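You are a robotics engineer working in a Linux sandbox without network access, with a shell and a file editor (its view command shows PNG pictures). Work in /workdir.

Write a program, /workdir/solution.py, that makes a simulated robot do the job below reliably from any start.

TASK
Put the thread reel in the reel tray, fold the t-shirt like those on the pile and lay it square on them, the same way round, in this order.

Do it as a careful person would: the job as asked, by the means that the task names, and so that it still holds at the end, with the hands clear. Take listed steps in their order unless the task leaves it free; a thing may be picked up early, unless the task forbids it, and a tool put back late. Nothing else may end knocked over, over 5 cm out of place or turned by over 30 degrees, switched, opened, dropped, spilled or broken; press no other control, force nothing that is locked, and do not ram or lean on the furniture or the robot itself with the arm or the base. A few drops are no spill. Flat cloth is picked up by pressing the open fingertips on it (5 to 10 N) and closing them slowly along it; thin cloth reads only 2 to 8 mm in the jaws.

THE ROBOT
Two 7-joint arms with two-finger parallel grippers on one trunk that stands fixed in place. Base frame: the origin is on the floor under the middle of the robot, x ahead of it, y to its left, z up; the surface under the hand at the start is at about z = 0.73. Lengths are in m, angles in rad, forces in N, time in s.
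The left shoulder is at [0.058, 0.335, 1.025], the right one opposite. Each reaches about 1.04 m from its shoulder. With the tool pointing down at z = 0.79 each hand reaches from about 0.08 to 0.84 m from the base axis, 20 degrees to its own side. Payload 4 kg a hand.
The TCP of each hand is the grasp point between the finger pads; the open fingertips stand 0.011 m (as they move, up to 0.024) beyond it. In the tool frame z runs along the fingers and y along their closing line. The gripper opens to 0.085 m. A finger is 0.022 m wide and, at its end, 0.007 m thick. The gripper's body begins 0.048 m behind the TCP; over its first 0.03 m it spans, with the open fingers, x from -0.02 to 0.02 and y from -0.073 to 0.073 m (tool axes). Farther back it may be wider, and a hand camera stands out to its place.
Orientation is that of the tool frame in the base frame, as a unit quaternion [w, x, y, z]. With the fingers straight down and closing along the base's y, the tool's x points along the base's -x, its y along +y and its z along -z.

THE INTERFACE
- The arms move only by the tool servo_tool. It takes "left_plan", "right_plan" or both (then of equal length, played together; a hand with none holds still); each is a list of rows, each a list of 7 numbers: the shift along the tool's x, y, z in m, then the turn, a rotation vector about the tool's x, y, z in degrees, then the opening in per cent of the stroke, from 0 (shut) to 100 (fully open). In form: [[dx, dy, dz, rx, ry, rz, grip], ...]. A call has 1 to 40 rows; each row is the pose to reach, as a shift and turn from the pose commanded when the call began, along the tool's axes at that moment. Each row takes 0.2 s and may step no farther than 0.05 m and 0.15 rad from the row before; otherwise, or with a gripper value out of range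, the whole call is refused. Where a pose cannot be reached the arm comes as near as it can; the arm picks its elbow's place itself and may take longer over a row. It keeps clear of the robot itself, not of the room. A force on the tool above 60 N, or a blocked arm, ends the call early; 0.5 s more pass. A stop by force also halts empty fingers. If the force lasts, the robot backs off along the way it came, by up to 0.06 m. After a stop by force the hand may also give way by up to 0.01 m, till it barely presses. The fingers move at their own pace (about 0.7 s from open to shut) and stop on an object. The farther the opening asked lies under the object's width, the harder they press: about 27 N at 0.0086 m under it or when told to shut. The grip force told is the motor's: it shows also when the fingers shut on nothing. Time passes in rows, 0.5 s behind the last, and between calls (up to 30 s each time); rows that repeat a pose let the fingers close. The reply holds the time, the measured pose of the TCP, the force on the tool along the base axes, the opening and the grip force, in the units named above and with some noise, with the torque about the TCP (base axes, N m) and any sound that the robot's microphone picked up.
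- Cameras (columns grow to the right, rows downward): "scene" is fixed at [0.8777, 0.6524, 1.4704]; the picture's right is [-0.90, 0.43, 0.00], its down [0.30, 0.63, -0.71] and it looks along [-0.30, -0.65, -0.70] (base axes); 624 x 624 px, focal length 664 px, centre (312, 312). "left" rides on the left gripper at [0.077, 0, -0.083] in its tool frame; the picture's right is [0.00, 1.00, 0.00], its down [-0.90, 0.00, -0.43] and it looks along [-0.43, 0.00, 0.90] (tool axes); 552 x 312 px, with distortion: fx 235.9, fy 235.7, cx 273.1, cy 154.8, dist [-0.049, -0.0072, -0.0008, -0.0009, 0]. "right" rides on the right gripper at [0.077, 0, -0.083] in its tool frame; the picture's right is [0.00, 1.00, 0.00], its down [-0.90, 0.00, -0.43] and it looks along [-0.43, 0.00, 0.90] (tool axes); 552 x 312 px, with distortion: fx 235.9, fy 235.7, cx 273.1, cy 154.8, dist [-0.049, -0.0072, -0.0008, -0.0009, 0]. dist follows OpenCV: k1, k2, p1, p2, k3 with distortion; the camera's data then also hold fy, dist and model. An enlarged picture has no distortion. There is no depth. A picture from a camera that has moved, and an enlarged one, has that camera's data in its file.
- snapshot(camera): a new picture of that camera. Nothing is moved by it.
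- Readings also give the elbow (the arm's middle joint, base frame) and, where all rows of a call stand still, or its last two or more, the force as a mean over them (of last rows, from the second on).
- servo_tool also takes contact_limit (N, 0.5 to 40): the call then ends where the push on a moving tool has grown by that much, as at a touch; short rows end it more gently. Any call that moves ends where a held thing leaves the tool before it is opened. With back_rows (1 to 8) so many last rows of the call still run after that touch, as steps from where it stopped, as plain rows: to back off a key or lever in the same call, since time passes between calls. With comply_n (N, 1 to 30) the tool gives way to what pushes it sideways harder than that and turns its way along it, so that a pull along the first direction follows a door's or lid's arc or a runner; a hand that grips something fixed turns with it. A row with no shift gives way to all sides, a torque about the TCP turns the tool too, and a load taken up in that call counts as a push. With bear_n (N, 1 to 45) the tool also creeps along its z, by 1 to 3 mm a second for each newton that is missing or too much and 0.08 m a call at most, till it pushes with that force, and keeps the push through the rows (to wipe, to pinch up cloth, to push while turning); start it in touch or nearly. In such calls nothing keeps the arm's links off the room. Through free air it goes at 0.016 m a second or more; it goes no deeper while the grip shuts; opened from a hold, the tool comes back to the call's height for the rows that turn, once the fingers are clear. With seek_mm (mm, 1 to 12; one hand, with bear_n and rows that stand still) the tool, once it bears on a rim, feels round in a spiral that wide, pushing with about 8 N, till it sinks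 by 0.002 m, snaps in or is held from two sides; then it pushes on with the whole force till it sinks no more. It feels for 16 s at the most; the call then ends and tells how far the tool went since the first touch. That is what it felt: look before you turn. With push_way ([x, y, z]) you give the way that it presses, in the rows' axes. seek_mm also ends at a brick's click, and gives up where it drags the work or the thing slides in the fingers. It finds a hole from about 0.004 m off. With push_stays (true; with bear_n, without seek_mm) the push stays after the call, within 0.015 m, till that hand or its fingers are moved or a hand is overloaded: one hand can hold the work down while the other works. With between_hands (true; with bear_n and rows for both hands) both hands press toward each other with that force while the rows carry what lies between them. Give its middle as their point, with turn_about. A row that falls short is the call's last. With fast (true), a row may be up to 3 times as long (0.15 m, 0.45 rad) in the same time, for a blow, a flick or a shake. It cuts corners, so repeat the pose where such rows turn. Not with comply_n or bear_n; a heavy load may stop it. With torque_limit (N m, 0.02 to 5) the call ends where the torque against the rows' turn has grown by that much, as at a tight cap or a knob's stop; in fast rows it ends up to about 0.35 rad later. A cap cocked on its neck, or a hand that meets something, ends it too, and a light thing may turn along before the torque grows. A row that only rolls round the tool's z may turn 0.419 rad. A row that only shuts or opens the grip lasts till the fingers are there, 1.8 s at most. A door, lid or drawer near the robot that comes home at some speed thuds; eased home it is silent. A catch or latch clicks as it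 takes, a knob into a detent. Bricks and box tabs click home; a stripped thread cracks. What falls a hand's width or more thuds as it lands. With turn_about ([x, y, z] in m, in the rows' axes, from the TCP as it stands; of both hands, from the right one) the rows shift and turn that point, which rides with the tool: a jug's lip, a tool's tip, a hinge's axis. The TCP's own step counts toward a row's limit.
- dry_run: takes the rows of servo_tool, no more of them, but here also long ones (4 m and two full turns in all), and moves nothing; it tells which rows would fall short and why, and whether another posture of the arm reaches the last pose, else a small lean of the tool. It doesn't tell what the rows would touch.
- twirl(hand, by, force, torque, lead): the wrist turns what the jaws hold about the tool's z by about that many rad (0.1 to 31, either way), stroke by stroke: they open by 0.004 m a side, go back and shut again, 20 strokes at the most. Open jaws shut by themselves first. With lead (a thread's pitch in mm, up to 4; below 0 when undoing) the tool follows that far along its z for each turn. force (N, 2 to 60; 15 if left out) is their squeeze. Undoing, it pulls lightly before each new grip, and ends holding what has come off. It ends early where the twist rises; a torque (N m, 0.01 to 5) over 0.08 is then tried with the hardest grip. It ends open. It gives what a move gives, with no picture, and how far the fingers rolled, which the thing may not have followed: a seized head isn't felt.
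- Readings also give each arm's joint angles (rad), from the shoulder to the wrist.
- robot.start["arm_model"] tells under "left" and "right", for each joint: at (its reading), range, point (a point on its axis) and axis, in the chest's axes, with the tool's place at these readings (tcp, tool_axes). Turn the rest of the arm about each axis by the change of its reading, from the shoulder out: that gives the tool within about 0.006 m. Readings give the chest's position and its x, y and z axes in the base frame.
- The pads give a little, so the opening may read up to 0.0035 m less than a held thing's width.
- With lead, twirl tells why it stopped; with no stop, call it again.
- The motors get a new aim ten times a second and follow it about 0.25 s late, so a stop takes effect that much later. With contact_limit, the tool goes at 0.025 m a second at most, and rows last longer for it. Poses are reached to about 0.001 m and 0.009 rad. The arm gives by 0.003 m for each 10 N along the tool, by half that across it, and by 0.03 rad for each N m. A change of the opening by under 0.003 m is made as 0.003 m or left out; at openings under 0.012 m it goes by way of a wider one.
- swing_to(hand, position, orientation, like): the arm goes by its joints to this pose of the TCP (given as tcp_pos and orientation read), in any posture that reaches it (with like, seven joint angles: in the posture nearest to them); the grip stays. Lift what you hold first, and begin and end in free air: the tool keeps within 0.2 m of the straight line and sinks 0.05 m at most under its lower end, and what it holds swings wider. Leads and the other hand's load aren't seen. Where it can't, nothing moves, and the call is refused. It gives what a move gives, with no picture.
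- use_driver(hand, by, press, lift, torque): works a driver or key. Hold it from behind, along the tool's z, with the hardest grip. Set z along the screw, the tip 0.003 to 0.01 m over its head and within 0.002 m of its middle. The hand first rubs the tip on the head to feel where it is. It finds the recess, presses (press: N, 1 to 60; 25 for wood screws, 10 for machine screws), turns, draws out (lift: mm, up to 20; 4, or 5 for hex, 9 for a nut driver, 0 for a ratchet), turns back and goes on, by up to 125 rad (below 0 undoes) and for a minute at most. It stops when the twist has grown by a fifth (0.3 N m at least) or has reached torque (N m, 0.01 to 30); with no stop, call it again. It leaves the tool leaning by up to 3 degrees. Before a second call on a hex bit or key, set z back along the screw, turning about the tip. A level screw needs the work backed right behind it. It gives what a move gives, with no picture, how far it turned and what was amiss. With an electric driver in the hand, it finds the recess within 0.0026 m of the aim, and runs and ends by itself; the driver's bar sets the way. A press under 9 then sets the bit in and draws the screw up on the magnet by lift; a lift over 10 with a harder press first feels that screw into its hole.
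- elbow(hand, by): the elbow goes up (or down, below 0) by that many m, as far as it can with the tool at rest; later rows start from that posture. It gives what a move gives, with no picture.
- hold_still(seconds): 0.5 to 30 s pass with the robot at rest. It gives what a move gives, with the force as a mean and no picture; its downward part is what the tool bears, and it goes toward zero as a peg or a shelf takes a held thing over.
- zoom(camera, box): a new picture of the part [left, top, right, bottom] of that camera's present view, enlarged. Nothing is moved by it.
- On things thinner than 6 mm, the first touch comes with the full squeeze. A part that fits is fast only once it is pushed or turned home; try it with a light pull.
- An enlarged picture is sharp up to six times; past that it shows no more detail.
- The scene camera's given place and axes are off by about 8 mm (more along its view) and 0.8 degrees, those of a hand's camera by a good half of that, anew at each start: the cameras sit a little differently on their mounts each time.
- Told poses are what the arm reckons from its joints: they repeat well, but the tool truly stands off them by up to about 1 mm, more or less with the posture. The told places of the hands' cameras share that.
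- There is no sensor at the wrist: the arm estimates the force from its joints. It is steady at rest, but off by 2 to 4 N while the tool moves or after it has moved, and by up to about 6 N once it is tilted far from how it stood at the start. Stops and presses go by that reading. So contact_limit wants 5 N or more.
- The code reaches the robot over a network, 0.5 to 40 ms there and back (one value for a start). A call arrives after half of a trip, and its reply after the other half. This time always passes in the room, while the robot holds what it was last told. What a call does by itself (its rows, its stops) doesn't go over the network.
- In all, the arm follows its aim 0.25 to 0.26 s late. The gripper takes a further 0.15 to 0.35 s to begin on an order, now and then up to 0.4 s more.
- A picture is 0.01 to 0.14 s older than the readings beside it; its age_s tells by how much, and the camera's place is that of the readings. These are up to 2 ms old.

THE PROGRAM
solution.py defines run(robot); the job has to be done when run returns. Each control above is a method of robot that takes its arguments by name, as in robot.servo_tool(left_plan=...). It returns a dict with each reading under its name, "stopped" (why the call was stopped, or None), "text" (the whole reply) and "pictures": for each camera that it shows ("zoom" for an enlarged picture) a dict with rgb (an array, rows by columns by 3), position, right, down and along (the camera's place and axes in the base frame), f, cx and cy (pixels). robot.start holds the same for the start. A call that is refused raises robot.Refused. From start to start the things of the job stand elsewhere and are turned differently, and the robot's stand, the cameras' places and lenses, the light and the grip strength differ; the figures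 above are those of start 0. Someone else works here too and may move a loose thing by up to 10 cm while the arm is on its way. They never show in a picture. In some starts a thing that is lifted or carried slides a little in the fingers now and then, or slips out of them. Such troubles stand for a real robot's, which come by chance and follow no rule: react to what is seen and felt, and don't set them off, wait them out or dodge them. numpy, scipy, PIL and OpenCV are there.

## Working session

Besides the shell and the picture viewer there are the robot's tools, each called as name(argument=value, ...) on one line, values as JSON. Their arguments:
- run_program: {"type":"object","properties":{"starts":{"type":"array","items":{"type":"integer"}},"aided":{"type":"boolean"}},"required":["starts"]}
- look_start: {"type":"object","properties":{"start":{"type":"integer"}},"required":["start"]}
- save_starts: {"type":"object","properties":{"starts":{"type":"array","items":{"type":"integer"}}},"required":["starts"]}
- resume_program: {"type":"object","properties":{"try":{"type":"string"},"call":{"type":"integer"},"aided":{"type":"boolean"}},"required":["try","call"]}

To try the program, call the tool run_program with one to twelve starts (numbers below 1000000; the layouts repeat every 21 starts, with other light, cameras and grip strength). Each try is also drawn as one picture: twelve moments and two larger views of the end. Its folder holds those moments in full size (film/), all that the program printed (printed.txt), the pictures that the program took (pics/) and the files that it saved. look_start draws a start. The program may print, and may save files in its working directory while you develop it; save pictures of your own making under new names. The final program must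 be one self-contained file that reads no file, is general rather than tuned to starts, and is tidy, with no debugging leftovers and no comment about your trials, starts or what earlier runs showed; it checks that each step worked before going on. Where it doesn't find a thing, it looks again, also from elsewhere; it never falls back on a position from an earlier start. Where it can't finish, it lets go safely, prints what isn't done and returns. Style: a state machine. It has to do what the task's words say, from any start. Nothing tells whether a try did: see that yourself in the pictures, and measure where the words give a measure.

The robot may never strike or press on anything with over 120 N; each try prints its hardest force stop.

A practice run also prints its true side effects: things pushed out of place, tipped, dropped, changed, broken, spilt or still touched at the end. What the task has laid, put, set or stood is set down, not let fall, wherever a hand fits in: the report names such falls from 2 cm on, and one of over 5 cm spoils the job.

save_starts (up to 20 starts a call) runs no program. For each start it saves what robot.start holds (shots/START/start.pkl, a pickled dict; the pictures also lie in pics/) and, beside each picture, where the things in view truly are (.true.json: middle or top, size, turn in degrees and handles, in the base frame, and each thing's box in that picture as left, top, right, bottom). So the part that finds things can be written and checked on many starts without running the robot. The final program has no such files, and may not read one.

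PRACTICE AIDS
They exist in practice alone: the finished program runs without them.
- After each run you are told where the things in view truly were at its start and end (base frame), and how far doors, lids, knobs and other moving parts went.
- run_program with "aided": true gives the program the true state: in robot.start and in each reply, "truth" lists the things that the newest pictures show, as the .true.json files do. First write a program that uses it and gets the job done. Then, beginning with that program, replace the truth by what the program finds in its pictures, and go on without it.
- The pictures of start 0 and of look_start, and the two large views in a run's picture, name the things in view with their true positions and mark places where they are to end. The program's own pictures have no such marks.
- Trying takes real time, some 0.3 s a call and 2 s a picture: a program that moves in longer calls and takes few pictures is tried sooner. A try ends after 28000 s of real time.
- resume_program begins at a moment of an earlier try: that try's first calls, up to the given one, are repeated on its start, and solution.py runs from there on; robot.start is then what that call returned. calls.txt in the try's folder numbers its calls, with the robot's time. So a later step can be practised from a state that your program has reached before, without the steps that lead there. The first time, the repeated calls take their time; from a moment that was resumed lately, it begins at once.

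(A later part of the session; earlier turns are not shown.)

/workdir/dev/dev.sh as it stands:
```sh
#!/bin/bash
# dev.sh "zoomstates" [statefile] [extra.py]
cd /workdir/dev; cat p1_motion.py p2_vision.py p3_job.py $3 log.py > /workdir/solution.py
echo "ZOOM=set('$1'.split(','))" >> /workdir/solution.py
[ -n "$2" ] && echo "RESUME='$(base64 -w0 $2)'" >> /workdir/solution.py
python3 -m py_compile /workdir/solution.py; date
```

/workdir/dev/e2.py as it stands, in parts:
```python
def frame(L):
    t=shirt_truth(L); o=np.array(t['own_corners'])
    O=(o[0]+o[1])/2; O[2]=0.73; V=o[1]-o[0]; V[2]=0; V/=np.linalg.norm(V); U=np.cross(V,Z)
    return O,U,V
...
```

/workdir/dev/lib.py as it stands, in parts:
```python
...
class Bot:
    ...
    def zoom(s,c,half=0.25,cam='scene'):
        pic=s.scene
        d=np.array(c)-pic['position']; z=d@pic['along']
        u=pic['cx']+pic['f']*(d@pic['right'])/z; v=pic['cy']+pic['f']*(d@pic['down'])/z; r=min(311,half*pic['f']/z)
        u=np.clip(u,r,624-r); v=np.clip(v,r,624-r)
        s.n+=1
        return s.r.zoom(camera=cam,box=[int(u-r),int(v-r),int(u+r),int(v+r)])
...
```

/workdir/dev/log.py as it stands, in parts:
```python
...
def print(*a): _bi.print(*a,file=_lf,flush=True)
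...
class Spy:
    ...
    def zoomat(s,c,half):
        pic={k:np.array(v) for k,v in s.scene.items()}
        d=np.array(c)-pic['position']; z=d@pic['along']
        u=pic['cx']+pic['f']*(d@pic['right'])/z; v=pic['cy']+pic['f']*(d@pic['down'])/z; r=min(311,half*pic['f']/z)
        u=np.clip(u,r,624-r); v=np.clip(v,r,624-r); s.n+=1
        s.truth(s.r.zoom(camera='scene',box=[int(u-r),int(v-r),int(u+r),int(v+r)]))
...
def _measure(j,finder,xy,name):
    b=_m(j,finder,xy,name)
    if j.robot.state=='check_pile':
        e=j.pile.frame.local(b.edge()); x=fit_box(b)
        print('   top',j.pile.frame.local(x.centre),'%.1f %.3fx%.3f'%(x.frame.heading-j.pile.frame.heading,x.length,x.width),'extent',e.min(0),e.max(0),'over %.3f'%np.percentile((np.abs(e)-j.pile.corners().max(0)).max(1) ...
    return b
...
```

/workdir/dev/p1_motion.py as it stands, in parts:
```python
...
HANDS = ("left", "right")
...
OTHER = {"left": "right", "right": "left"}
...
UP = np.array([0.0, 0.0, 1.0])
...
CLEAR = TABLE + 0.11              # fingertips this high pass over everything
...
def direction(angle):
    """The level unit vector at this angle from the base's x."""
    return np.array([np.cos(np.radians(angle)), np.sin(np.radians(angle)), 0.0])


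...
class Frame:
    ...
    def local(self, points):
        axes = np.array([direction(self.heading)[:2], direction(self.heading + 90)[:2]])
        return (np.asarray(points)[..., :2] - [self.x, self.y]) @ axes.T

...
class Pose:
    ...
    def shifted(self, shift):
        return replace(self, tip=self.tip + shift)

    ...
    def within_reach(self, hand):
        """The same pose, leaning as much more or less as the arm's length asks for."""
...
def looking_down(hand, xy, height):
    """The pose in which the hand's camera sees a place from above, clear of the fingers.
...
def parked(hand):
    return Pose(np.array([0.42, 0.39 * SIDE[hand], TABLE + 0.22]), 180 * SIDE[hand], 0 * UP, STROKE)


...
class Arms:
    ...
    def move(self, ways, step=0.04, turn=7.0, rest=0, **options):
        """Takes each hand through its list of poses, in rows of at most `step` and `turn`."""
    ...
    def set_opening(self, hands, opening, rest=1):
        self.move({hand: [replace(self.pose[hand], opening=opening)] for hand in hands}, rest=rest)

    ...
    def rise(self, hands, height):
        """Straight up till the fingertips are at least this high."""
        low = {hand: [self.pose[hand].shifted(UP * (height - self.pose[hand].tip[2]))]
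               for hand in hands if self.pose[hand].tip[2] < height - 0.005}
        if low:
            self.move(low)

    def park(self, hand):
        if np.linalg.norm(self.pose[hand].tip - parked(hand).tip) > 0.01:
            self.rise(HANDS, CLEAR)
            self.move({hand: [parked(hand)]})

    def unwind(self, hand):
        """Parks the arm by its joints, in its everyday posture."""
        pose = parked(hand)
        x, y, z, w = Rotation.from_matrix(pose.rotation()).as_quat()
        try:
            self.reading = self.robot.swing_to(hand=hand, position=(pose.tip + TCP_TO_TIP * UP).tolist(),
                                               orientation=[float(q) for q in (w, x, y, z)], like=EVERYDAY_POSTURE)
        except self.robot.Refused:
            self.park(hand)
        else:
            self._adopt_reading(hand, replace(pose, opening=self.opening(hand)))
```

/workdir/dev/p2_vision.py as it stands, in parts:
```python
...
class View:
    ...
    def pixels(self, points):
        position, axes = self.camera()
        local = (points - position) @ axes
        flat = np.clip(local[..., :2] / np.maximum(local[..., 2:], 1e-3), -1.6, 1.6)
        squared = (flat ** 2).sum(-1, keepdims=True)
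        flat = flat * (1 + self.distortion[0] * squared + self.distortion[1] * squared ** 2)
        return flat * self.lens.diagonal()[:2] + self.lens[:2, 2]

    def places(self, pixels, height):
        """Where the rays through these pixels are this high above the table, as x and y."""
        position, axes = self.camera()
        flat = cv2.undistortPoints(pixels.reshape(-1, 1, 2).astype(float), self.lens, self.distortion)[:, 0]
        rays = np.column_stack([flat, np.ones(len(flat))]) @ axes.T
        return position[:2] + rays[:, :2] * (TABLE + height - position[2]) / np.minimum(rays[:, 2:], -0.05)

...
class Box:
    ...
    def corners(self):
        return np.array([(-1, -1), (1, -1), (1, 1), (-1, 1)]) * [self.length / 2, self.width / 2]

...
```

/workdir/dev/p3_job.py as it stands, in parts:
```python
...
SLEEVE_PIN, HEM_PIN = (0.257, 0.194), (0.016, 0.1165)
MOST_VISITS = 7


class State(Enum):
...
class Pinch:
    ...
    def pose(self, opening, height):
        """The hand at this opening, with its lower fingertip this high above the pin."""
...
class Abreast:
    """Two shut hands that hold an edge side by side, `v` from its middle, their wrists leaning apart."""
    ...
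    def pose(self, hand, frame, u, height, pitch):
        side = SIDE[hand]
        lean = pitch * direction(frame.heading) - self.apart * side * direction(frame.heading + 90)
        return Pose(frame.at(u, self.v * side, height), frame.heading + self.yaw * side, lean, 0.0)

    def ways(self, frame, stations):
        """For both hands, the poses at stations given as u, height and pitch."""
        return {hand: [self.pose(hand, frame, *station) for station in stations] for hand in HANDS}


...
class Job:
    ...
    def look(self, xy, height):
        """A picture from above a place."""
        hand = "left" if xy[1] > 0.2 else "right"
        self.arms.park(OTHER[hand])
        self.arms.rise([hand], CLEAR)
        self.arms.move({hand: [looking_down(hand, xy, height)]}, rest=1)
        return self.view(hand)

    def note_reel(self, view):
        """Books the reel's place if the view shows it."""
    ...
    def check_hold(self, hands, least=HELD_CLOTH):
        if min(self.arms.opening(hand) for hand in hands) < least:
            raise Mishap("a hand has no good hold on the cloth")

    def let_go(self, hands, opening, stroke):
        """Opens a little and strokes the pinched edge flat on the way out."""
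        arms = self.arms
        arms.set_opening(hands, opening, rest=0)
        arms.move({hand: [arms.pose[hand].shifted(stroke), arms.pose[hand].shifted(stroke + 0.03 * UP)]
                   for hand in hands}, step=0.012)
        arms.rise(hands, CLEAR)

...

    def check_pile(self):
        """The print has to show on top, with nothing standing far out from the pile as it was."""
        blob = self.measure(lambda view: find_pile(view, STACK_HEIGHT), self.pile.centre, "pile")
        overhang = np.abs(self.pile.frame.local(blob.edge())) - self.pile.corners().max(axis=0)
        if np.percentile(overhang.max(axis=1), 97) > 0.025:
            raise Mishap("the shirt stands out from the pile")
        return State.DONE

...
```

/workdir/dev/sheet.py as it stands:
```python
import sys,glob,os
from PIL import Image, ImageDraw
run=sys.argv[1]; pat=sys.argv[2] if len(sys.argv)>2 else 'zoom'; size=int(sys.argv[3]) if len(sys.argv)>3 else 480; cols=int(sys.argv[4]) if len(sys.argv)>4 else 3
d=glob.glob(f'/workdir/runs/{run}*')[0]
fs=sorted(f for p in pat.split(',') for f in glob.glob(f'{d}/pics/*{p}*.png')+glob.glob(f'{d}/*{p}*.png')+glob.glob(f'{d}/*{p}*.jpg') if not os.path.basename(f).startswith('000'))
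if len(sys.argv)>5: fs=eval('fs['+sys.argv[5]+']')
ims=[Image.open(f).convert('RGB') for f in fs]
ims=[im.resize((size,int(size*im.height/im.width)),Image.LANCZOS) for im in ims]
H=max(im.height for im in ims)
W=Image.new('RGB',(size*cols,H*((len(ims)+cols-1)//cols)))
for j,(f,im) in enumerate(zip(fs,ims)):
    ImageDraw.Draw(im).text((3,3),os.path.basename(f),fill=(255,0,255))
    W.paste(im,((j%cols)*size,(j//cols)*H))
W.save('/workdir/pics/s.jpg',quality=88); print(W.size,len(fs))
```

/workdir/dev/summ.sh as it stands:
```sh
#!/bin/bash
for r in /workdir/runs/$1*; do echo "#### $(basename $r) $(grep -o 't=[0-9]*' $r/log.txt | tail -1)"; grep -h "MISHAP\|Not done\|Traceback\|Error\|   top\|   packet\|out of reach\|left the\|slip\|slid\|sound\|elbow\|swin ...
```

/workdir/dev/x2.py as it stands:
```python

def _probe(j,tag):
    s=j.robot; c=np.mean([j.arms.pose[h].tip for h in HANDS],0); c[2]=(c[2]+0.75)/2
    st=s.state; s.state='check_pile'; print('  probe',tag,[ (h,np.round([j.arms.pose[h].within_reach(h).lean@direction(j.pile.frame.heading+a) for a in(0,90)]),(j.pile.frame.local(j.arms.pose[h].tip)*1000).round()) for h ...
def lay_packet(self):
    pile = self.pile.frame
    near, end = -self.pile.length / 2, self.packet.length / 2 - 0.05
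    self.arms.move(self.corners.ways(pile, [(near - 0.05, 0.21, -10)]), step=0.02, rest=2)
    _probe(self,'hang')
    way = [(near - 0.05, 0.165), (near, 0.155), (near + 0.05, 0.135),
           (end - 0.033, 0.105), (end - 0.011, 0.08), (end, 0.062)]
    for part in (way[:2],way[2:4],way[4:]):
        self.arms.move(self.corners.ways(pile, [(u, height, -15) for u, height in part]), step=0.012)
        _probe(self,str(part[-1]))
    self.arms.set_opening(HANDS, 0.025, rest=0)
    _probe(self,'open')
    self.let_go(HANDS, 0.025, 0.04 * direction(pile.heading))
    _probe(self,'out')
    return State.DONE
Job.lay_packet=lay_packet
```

```bash
cd /workdir/dev && sed -i 's/^    pile = self.pile.frame$/    pile = self.pile.frame; self.corners=Abreast(self.packet.width \/ 2 - 0.019, 220, 17)/' x2.py && ./dev.sh "" ../runs/016_start39/state_067_lay_packet.pkl x2.py; python3 - <<'E'
import re,glob,numpy as np
from collections import defaultdict
D=defaultdict(list)
for f in glob.glob('/workdir/runs/016*/log.txt')+glob.glob('/workdir/runs/015*/printed.txt'):
    st=''
    for l in open(f):
        if l.startswith('=='): st=l.split()[1]
        for h,q in re.findall(r'\| ([lr]) .*? q([-\d.,]+)',l): D[st,h].append([float(x) for x in q.split(',')]+[int(re.search(r'start(\d+)',f)[1])])
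for k,v in D.items():
    v=np.array(v); v=v[v[:,7]!=31]
    if len(v): print(k,'q3',v[:,2].min(),v[:,2].max(),'q5',v[:,4].min(),v[:,4].max(),'q6',v[:,5].min(),v[:,5].max())
E
```

```text
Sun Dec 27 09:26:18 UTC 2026
('survey', 'l') q3 -0.7 0.2 q5 0.1 0.5 q6 0.8 0.8
('survey', 'r') q3 -0.4 0.2 q5 0.1 0.3 q6 0.8 0.8
('grasp_reel', 'l') q3 -0.6 0.3 q5 -0.0 1.0 q6 -0.7 1.1
('grasp_reel', 'r') q3 -0.4 0.4 q5 -0.1 0.9 q6 -0.1 1.1
('place_reel', 'r') q3 -0.3 0.5 q5 0.2 1.0 q6 -0.5 0.2
('check_reel', 'r') q3 -0.7 0.3 q5 -0.0 0.7 q6 0.5 0.7
('check_sides', 'r') q3 -0.7 0.5 q5 0.1 0.7 q6 1.1 1.3
('fold_side', 'l') q3 -1.1 0.2 q5 -0.2 0.9 q6 0.1 1.7
('fold_side', 'r') q3 -0.9 0.6 q5 -0.4 0.8 q6 0.1 1.6
('check_sides', 'l') q3 -1.3 0.2 q5 -0.1 0.5 q6 1.1 1.2
('fold_hem', 'l') q3 -0.9 -0.1 q5 -0.2 0.6 q6 0.0 1.7
('fold_hem', 'r') q3 -0.7 0.4 q5 -0.6 0.4 q6 0.1 1.7
('check_packet', 'l') q3 -1.1 -0.2 q5 0.1 0.4 q6 1.1 1.2
('check_packet', 'r') q3 -0.6 0.7 q5 0.2 0.9 q6 0.5 1.1
('turn_packet', 'r') q3 -1.3 0.2 q5 -0.2 1.2 q6 1.0 1.4
('lift_packet', 'l') q3 -0.8 0.1 q5 -0.5 0.5 q6 0.0 1.4
('lift_packet', 'r') q3 -0.8 0.3 q5 -0.8 0.4 q6 0.0 1.3
('lay_packet', 'l') q3 -0.7 -0.0 q5 -0.5 0.2 q6 0.9 1.5
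('lay_packet', 'r') q3 -0.8 0.4 q5 -0.6 0.3 q6 1.0 1.7
('check_pile', 'l') q3 -1.0 0.1 q5 0.0 0.3 q6 1.1 1.1
('check_pile', 'r') q3 -0.4 0.6 q5 -0.0 0.7 q6 0.5 1.1
('place_reel', 'l') q3 -0.6 0.2 q5 0.0 1.0 q6 -0.6 0.7
('check_reel', 'l') q3 -0.9 0.1 q5 -0.0 0.3 q6 1.1 1.1
```

resume_program(try="016_start39", call=67, aided=true)

```text
start 39: the program ran to its end; ended at 172 s after 14 calls; force stops 0; side effects: none; picture: runs/018_start39/film.png
truly, at the start (base frame, m): thread reel middle [0.514, 0.198, 0.751], turned -167.0 degrees; reel tray top [0.761, -0.265, 0.734], turned -76.0 degrees; yellow t-shirt middle [0.559, 0.017, 0.732], its own corners (two of the hem, then the upper outer ends) [[0.387, -0.13, 0.732], [0.367, 0.138, 0.735], [0.631, 0.232, 0.733], [0.661, -0.185, 0.733]], the middle of its top edge [0.719, 0.029, 0.732], 100% lying open; folded yellow t-shirt middle [0.544, -0.329, 0.76], turned -105.0 degrees; folded yellow t-shirt middle [0.539, -0.344, 0.74], turned -107.0 degrees; reel tray middle [0.761, -0.265, 0.741], turned -76.0 degrees
truly, at the end (base frame, m): thread reel middle [0.759, -0.266, 0.755], turned 150.0 degrees; reel tray top [0.761, -0.265, 0.734], turned -76.0 degrees; yellow t-shirt middle [0.553, -0.322, 0.781], its own corners (two of the hem, then the upper outer ends) [[0.637, -0.337, 0.777], [0.617, -0.363, 0.78], [0.584, -0.299, 0.78], [0.546, -0.357, 0.785]], the middle of its top edge [0.625, -0.36, 0.781], 28% lying open; folded yellow t-shirt middle [0.544, -0.329, 0.76], turned -105.0 degrees; folded yellow t-shirt middle [0.539, -0.344, 0.74], turned -107.0 degrees; reel tray middle [0.761, -0.265, 0.741], turned -76.0 degrees
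```

```bash
cd /workdir/dev; grep -h "probe\|JUDGE" ../runs/018_start39/log.txt | sed 's/array//g;s/pile est.*//' | cut -c1-170; python3 sheet.py 018 zoom 400 3
```

```text
  probe hang [('left', ([ -9., -17.]), ([-131.,   59.])), ('right', ([-10.,  17.]), ([-131.,  -59.]))]
   JUDGE corners(89,81) [[-174, -39], [-84, -64], [-85, 85], [-168, 54]] mid [-128.    9.] neck [-168.    7.] top 0.96 
  probe (np.float64(-0.08063419448833502), 0.155) [('left', ([ -7., -23.]), ([-81.,  59.])), ('right', ([-15.,  17.]), ([-81., -59.]))]
   JUDGE corners(89,81) [[-105, -67], [-63, -68], [-51, 82], [-94, 87]] mid [-78.   9.] neck [-118.    5.] top 0.906 
  probe (np.float64(8.538950082749575e-05), 0.105) [('left', ([  2., -29.]), ([ 0., 59.])), ('right', ([-15.,  17.]), ([  0., -59.]))]
   JUDGE corners(89,81) [[-87, -59], [4, -74], [26, 82], [-69, 92]] mid [-31.  10.] neck [-37.   3.] top 0.855 
  probe (np.float64(0.0330853895008275), 0.062) [('left', ([  6., -31.]), ([33., 59.])), ('right', ([-15.,  17.]), ([ 33., -59.]))]
   JUDGE corners(89,81) [[-74, -58], [36, -72], [55, 79], [-58, 95]] mid [-10.  11.] neck [-3.  0.] top 0.816 
  probe open [('left', ([  6., -31.]), ([33., 59.])), ('right', ([-15.,  17.]), ([ 33., -59.]))]
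   JUDGE corners(89,81) [[-76, -58], [36, -70], [51, 83], [-59, 96]] mid [-12.  13.] neck [-1.  1.] top 0.826 
  probe out [('left', ([ 13., -34.]), ([73., 59.])), ('right', ([-15.,  17.]), ([ 73., -59.]))]
   JUDGE corners(89,81) [[-74, -55], [83, -67], [104, 62], [-52, 99]] mid [15. 10.] neck [86. -9.] top 0.801 
(1200, 800) 6
```

View /workdir/pics/s.jpg

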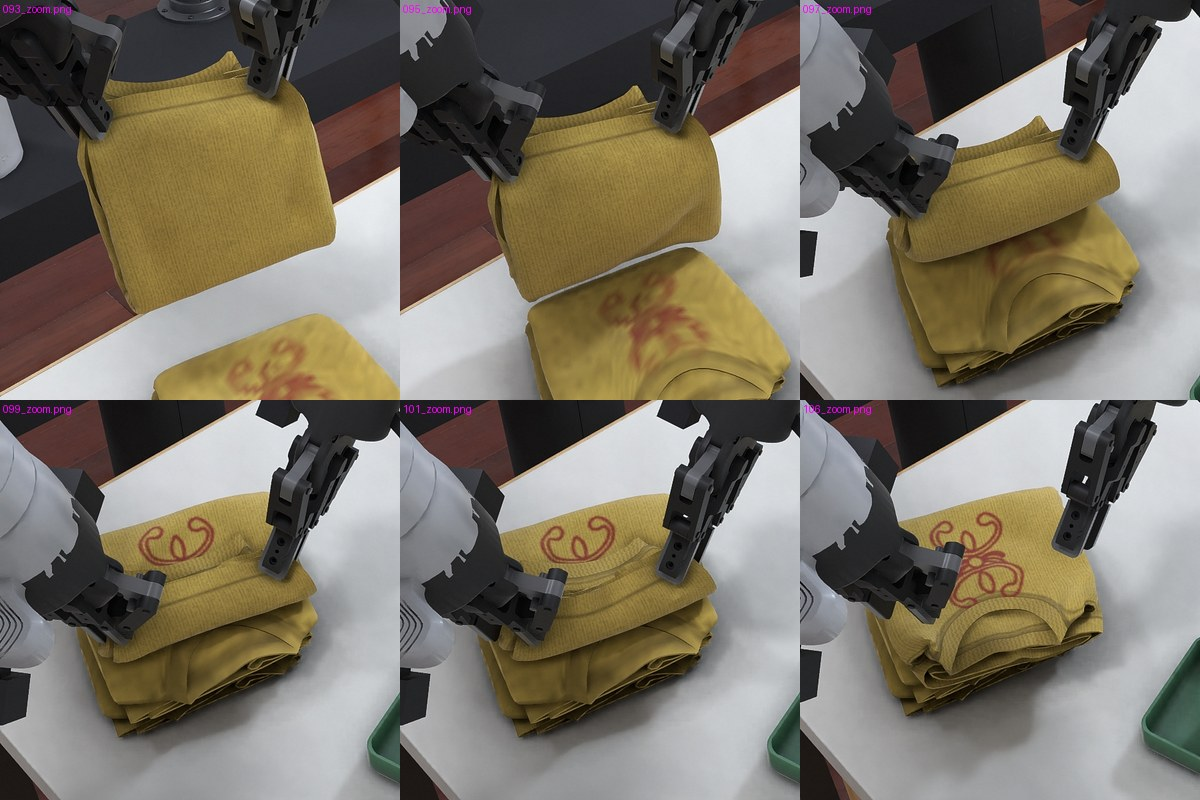

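```bash
cd /workdir/dev && python3 - <<'E'
p=open('x2.py').read()
p=p.replace("near, end = -self.pile.length / 2, self.packet.length / 2 - 0.05","near, end = -self.pile.length / 2-0.02, self.packet.length / 2 - 0.075")
p=p.replace("0.21, -10)","0.21, 5)").replace("height, -15)","height, 5)").replace("0.04 * direction","0.05 * direction")
open('x2.py','w').write(p)
E
./dev.sh "" ../runs/016_start39/state_067_lay_packet.pkl x2.py
```

```text
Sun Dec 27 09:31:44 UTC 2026
```

resume_program(try="016_start39", call=67, aided=true)

```text
start 39: the program ran to its end; ended at 172 s after 14 calls; force stops 0; side effects: none; picture: runs/019_start39/film.png
truly, at the start (base frame, m): thread reel middle [0.514, 0.198, 0.751], turned -167.0 degrees; reel tray top [0.761, -0.265, 0.734], turned -76.0 degrees; yellow t-shirt middle [0.559, 0.017, 0.732], its own corners (two of the hem, then the upper outer ends) [[0.387, -0.13, 0.732], [0.367, 0.138, 0.735], [0.631, 0.232, 0.733], [0.661, -0.185, 0.733]], the middle of its top edge [0.719, 0.029, 0.732], 100% lying open; folded yellow t-shirt middle [0.544, -0.329, 0.76], turned -105.0 degrees; folded yellow t-shirt middle [0.539, -0.344, 0.74], turned -107.0 degrees; reel tray middle [0.761, -0.265, 0.741], turned -76.0 degrees
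truly, at the end (base frame, m): thread reel middle [0.759, -0.266, 0.755], turned 150.0 degrees; reel tray top [0.761, -0.265, 0.734], turned -76.0 degrees; yellow t-shirt middle [0.556, -0.317, 0.781], its own corners (two of the hem, then the upper outer ends) [[0.641, -0.339, 0.777], [0.616, -0.365, 0.781], [0.59, -0.296, 0.779], [0.546, -0.349, 0.784]], the middle of its top edge [0.622, -0.362, 0.787], 28% lying open; folded yellow t-shirt middle [0.544, -0.329, 0.76], turned -105.0 degrees; folded yellow t-shirt middle [0.539, -0.344, 0.74], turned -107.0 degrees; reel tray middle [0.761, -0.265, 0.741], turned -76.0 degrees
```

```bash
cd /workdir/dev; grep -h "probe\|JUDGE" ../runs/019_start39/log.txt | sed 's/array//g;s/pile est.*//' | cut -c1-170; python3 sheet.py 019 zoom 400 3 2:
```

```text
  probe hang [('left', ([  5., -17.]), ([-151.,   59.])), ('right', ([ 5., 17.]), ([-151.,  -59.]))]
   JUDGE corners(89,81) [[-197, -38], [-94, -62], [-99, 86], [-191, 55]] mid [-145.   10.] neck [-188.    8.] top 0.958 
  probe (np.float64(-0.10063419448833502), 0.155) [('left', ([  5., -17.]), ([-101.,   59.])), ('right', ([ 5., 17.]), ([-101.,  -59.]))]
   JUDGE corners(89,81) [[-147, -39], [-66, -63], [-63, 86], [-139, 53]] mid [-104.    9.] neck [-138.    6.] top 0.903 
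  probe (np.float64(-0.0249146104991725), 0.105) [('left', ([  5., -17.]), ([-25.,  59.])), ('right', ([ 5., 17.]), ([-25., -59.]))]
   JUDGE corners(89,81) [[-91, -64], [-4, -67], [7, 84], [-82, 88]] mid [-42.  10.] neck [-61.   4.] top 0.853 
  probe (np.float64(0.008085389500827503), 0.062) [('left', ([  7., -19.]), ([ 8., 59.])), ('right', ([ 5., 17.]), ([  8., -59.]))]
   JUDGE corners(89,81) [[-82, -63], [22, -69], [33, 84], [-74, 91]] mid [-25.  11.] neck [-28.   2.] top 0.811 
  probe open [('left', ([  7., -19.]), ([ 8., 59.])), ('right', ([ 5., 17.]), ([  8., -59.]))]
   JUDGE corners(89,81) [[-83, -63], [22, -69], [31, 84], [-74, 91]] mid [-26.  11.] neck [-23.   1.] top 0.814 
  probe out [('left', ([ 15., -23.]), ([58., 59.])), ('right', ([ 5., 17.]), ([ 58., -59.]))]
   JUDGE corners(89,81) [[-78, -42], [78, -69], [112, 57], [-42, 108]] mid [17. 13.] neck [ 84. -12.] top 0.803 
(1200, 800) 4
```

View /workdir/pics/s.jpg

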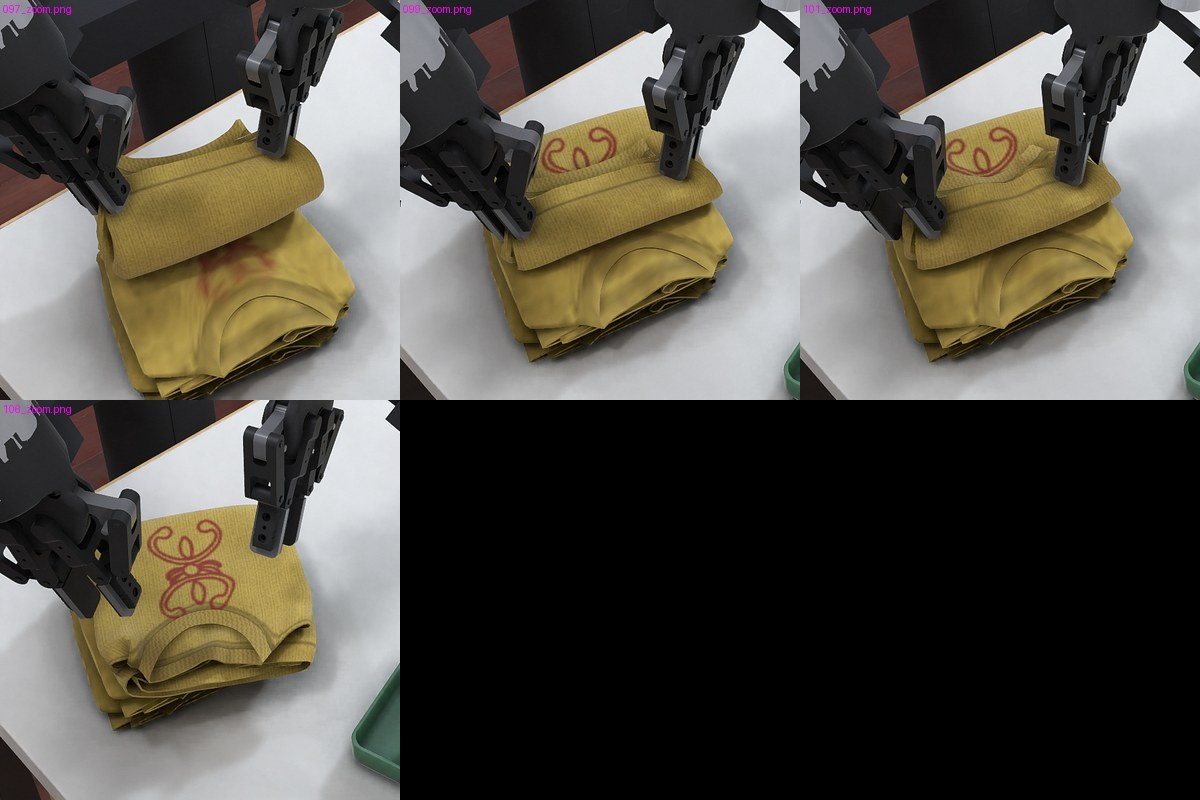

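```bash
cd /workdir/dev && cat > x2.py <<'E'

def _probe(j,tag):
    s=j.robot; c=np.mean([j.arms.pose[h].tip for h in HANDS],0); c[2]=(c[2]+0.75)/2
    st=s.state; s.state='check_pile'; print('  probe',tag,[ (h,np.round([j.arms.pose[h].within_reach(h).lean@direction(j.pile.frame.heading+a) for a in(0,90)]),(j.pile.frame.local(j.arms.pose[h].tip)*1000).round()) for h in HANDS]); s.zoomat(c,0.13); s.state=st
def lay_packet(self):
    pile = self.pile.frame; self.corners=Abreast(self.packet.width / 2 - 0.019, 220, 17)
    near, end = -self.pile.length / 2-0.02, self.packet.length / 2 - 0.075
    self.arms.move(self.corners.ways(pile, [(near - 0.05, 0.21, 5)]), step=0.02, rest=2)
    way = [(near - 0.05, 0.165), (near, 0.155), (near + 0.05, 0.135),
           (end - 0.033, 0.105), (end - 0.011, 0.08), (end, 0.066)]
    self.arms.move(self.corners.ways(pile, [(u, height, 5) for u, height in way]), step=0.012)
    self.arms.set_opening(HANDS, 0.028, rest=0)
    _probe(self,'open')
    for du,dz in ((0.015,0.01),(0.015,0.01),(0.015,0.01),(0.005,0.03)):
        self.arms.move({h:[self.arms.pose[h].shifted(du*direction(pile.heading)+dz*UP)] for h in HANDS},step=0.012)
        _probe(self,'out')
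    return State.DONE
Job.lay_packet=lay_packet
E
./dev.sh "" ../runs/016_start39/state_067_lay_packet.pkl x2.py
```

```text
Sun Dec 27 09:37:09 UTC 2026
```

resume_program(try="016_start39", call=67, aided=true)

```text
start 39: the program ran to its end; ended at 171 s after 12 calls; force stops 0; side effects: none; picture: runs/020_start39/film.png
truly, at the start (base frame, m): thread reel middle [0.514, 0.198, 0.751], turned -167.0 degrees; reel tray top [0.761, -0.265, 0.734], turned -76.0 degrees; yellow t-shirt middle [0.559, 0.017, 0.732], its own corners (two of the hem, then the upper outer ends) [[0.387, -0.13, 0.732], [0.367, 0.138, 0.735], [0.631, 0.232, 0.733], [0.661, -0.185, 0.733]], the middle of its top edge [0.719, 0.029, 0.732], 100% lying open; folded yellow t-shirt middle [0.544, -0.329, 0.76], turned -105.0 degrees; folded yellow t-shirt middle [0.539, -0.344, 0.74], turned -107.0 degrees; reel tray middle [0.761, -0.265, 0.741], turned -76.0 degrees
truly, at the end (base frame, m): thread reel middle [0.759, -0.266, 0.755], turned 150.0 degrees; reel tray top [0.761, -0.265, 0.734], turned -76.0 degrees; yellow t-shirt middle [0.538, -0.32, 0.782], its own corners (two of the hem, then the upper outer ends) [[0.627, -0.327, 0.78], [0.607, -0.358, 0.779], [0.569, -0.294, 0.779], [0.534, -0.353, 0.784]], the middle of its top edge [0.609, -0.353, 0.783], 28% lying open; folded yellow t-shirt middle [0.544, -0.329, 0.76], turned -105.0 degrees; folded yellow t-shirt middle [0.539, -0.344, 0.74], turned -107.0 degrees; reel tray middle [0.761, -0.265, 0.741], turned -76.0 degrees
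```

```bash
cd /workdir/dev; grep -h "probe\|JUDGE" ../runs/020_start39/log.txt | sed 's/array//g;s/pile est.*//' | cut -c1-170; python3 sheet.py 020 zoom 330 3
```

```text
  probe open [('left', ([  8., -19.]), ([ 8., 59.])), ('right', ([ 5., 17.]), ([  8., -59.]))]
   JUDGE corners(89,81) [[-84, -63], [21, -70], [31, 83], [-74, 91]] mid [-27.  10.] neck [-25.   1.] top 0.818 
  probe out [('left', ([ 10., -20.]), ([23., 59.])), ('right', ([ 5., 17.]), ([ 23., -59.]))]
   JUDGE corners(89,81) [[-84, -62], [26, -69], [35, 83], [-74, 91]] mid [-24.  11.] neck [-20.   2.] top 0.828 
  probe out [('left', ([ 12., -21.]), ([38., 59.])), ('right', ([ 5., 17.]), ([ 38., -59.]))]
   JUDGE corners(89,81) [[-85, -62], [76, -58], [87, 66], [-74, 91]] mid [1. 9.] neck [ 9. -3.] top 0.838 
  probe out [('left', ([ 14., -23.]), ([53., 59.])), ('right', ([ 5., 17.]), ([ 53., -59.]))]
   JUDGE corners(89,81) [[-85, -62], [76, -60], [87, 66], [-74, 91]] mid [1. 9.] neck [69. -6.] top 0.807 
  probe out [('left', ([ 16., -24.]), ([58., 59.])), ('right', ([ 5., 17.]), ([ 58., -59.]))]
   JUDGE corners(89,81) [[-85, -62], [76, -60], [87, 66], [-74, 91]] mid [1. 9.] neck [69. -6.] top 0.807 
(990, 660) 5
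```

View /workdir/pics/s.jpg

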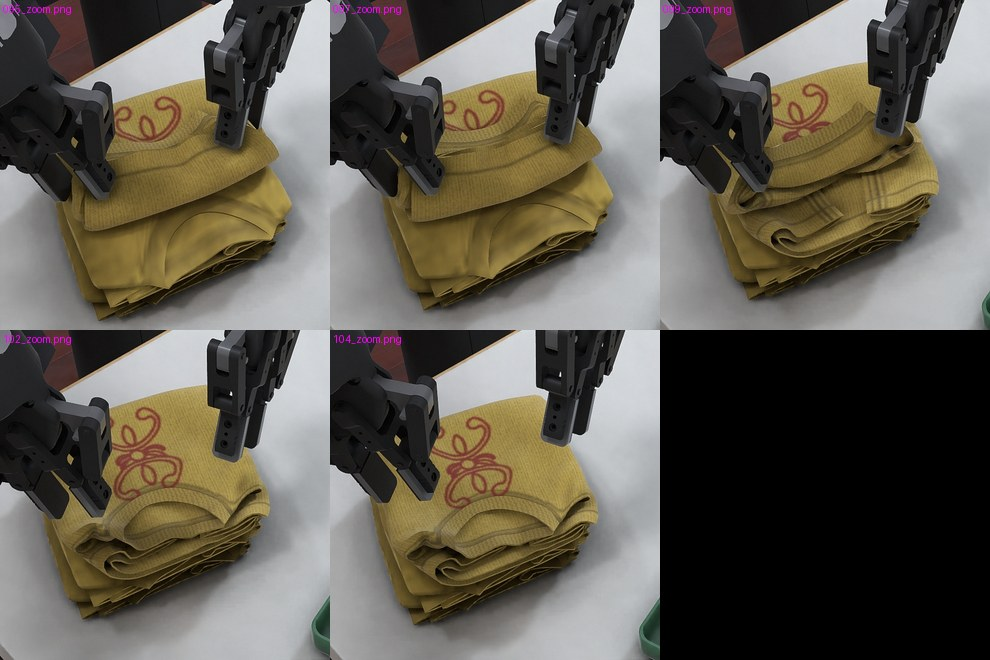

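```bash
cd /workdir/dev && sed -n '/== fold_hem/,/MISHAP/p' ../runs/016_start33/log.txt | grep -v '^      T' | grep "n10 bear\|n23\|n37" | cut -c1-200; for s in 31 40 24 35 23 33 39 25; do echo "$s: $(grep -h 'n10 bear_n' ../runs/016_start$s/log.txt | grep -o ' o[0-9.]*' | tr -d 'o\n')  | $(sed -n '/== fold_hem/,/== check_p/p' ../runs/016_start$s/log.txt | grep ' n23 ' | grep -o ' o[0-9.]*' | tr -d 'o\n')"; done; python3 -c "
from PIL import Image
W=Image.new('RGB',(1248,416))
for i,s in enumerate((10,12,19)): W.paste(Image.open(f'/workdir/shots/{s}/pics/000_scene.png').convert('RGB').resize((416,416)),(416*i,0))
W.save('/workdir/pics/s.jpg',quality=88)"
```

```text
[43] t=96 n10 bear_n  | l [0.39  0.051 0.733] e1/1 F8 o3.7 q0.5,0.7,-0.1,2.1,-0.0,0.2,-1.6 E1.35 | r [ 0.39  -0.048  0.733] e1/1 F6 o3.7 q0.5,0.7,-0.2,2.1,0.3,0.2,-2.0 E1.35
[45] t=104 n23  | l [0.59  0.051 0.753] e1/0 F-1 o3.3 q0.3,1.2,-0.2,0.7,-0.1,1.5,-1.4 E1.18 | r [ 0.59  -0.053  0.753] e2/0 F-1 o3.7 q0.2,1.2,-0.4,0.8,0.1,1.5,-1.5 E1.17
[66] t=149 n10 bear_n  | l [0.504 0.054 0.735] e2/1 F7 o6.7 q0.3,0.8,-0.3,2.0,-0.2,0.1,-0.9 E1.33 | r [ 0.5   -0.05   0.735] e4/1 F8 o4.8 q0.3,0.8,-0.2,2.0,0.3,-0.0,-1.5 E1.33
31:  1.9 2.4 2.4 2.4 3.6 3.6 6.7 6.5  |  3.6 3.6
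40:  2.3 2.3 2.1 2.8 3.9 4.4 7.6 8.0  |  3.9 4.4
24:  2.4 2.4 2.4 1.9 4.0 3.6 6.7 7.2  |  3.6 3.6
35:  2.8 2.8 2.8 2.8 5.3 3.7 7.1 7.1  |  3.1 3.7
23:  2.4 2.4 2.4 2.4 4.0 4.0 7.2 7.2  |  4.0 4.0
33:  1.9 1.9 1.9 1.9 3.7 3.7 6.7 4.8 7.0 5.9  |  3.3 3.7
39:  2.3 2.3 2.3 2.3 4.0 4.0 7.6 7.3  |  4.0 4.0
25:  2.2 2.2 1.9 2.2 3.3 3.3 6.3 6.3  |  3.3 3.3
```

View /workdir/pics/s.jpg

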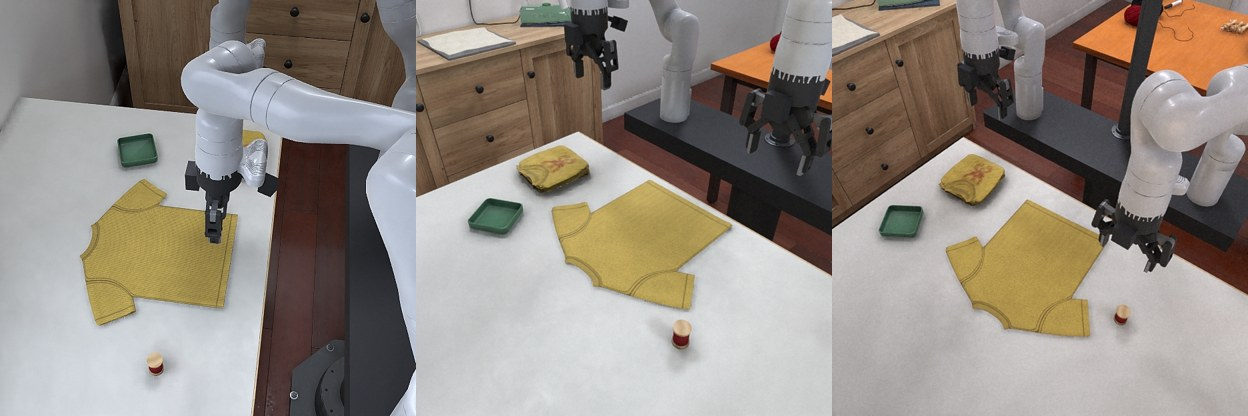

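```bash
cd /workdir/dev && python3 - <<'E'
p=open('p3_job.py').read()
old=p[p.index('    def lay_packet(self):'):p.index('    def check_pile(self):')]
new='''    def lay_packet(self):
        """Brushes the hanging fold over the pile's near edge and draws the packet on till it lies.

        The collar end is then still rolled back under the fingers. It unrolls as they rise ahead.
        """
        pile, pitch = self.pile.frame, 5
        near, end = -self.pile.length / 2 - 0.02, self.packet.length / 2 - 0.074
        self.arms.move(self.corners.ways(pile, [(near - 0.05, 0.21, pitch)]), step=0.02, rest=2)
        self.check_hold(HANDS)
        way = [(near - 0.05, 0.165), (near, 0.155), (near + 0.05, 0.135),
               (end - 0.033, 0.105), (end - 0.011, 0.08), (end, 0.066)]
        self.arms.move(self.corners.ways(pile, [(u, height, pitch) for u, height in way]), step=0.012)
        self.let_go(HANDS, 0.028, 0.054 * direction(pile.heading) + 0.034 * UP)
        return State.CHECK_PILE

'''
p=p.replace(old,new)
p=p.replace('''        self.arms.park(OTHER[hand])
        self.arms.rise([hand], CLEAR)
        self.arms.move({hand: [looking_down(hand, xy, height)]}, rest=1)
''','''        self.arms.park(OTHER[hand])
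        self.arms.rise([hand], CLEAR)
        for each in filter(self.arms.wound_up, HANDS):
            self.arms.unwind(each)
        self.arms.move({hand: [looking_down(hand, xy, height)]}, rest=1)
''')
p=p.replace("MOST_VISITS = 7\n","MOST_VISITS = 7\n")
open('p3_job.py','w').write(p)
p=open('p1_motion.py').read()
p=p.replace('''    def unwind(self, hand):
        """Parks the arm by its joints, in its everyday posture."""
        pose = parked(hand)
''','''    def wound_up(self, hand):
        """Whether the upper arm or the forearm has rolled so far that it would be in the other arm's way."""
        joints = self.reading[hand + "_joint angles"]
        return max(abs(joints[2]), abs(joints[4])) > 1.45

    def unwind(self, hand):
        """Parks the arm by its joints, in its everyday posture."""
        self.rise([hand], CLEAR + 0.04)
        pose = parked(hand)
''')
open('p1_motion.py','w').write(p)
p=open('log.py').read()
p=p.replace("""        print('   top',""","""        v=b.view; inside=cv2.fillPoly(np.zeros(v.clear.shape,np.uint8),[b.pixels.round().astype(np.int32)],1)>0
        red=inside&(v.redness>np.median(v.redness[inside])+0.15); r=j.pile.frame.local(v.places(np.argwhere(red)[:,::-1],0.066))
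        print('   print %.3f'%(red.sum()/inside.sum()),np.percentile(r,[2,98],axis=0).T.ravel())
        print('   top',""")
open('log.py','w').write(p)
p=open('summ.sh').read()
p=p.replace('swing_to\\|','   print\\|').replace('| cut -c1-${2:-200};','| cut -c1-${2:-200} | awk \'!s[substr($0,1,14)]++ || /packet/\';').replace("grep JUDGE","echo \"   swings $(grep -c swing_to $r/log.txt) pinches $(grep -h 'n10 bear_n' $r/log.txt | grep -o ' o[0-9.]*' | tr -d 'o\\n')\"; grep JUDGE")
open('summ.sh','w').write(p)
E
cat > ends.py <<'E'
import sys,glob
from PIL import Image, ImageDraw
# ends.py 021 : last hand picture and last zoom of each run
rs=sorted(glob.glob(f'/workdir/runs/{sys.argv[1]}*')); H=250; T=[]
for d in rs:
    hs=sorted(glob.glob(d+'/pics/*right.png')); zs=sorted(glob.glob(d+'/pics/*zoom.png'))
    t=Image.new('RGB',(2*H,H))
    t.paste(Image.open(hs[-1]).convert('RGB').crop((176,25,376,225)).resize((H,H),Image.LANCZOS),(0,0))
    if zs: t.paste(Image.open(zs[-1]).convert('RGB').resize((H,H),Image.LANCZOS),(H,0))
    ImageDraw.Draw(t).text((3,3),d.split('/')[-1],fill=(255,0,255)); T.append(t)
W=Image.new('RGB',(6*H,H*((len(T)+2)//3)))
for i,t in enumerate(T): W.paste(t,(i%3*2*H,i//3*H))
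W.save('/workdir/pics/s.jpg',quality=88); print(W.size)
E
./dev.sh ""
```

```text
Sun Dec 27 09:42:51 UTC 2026
```

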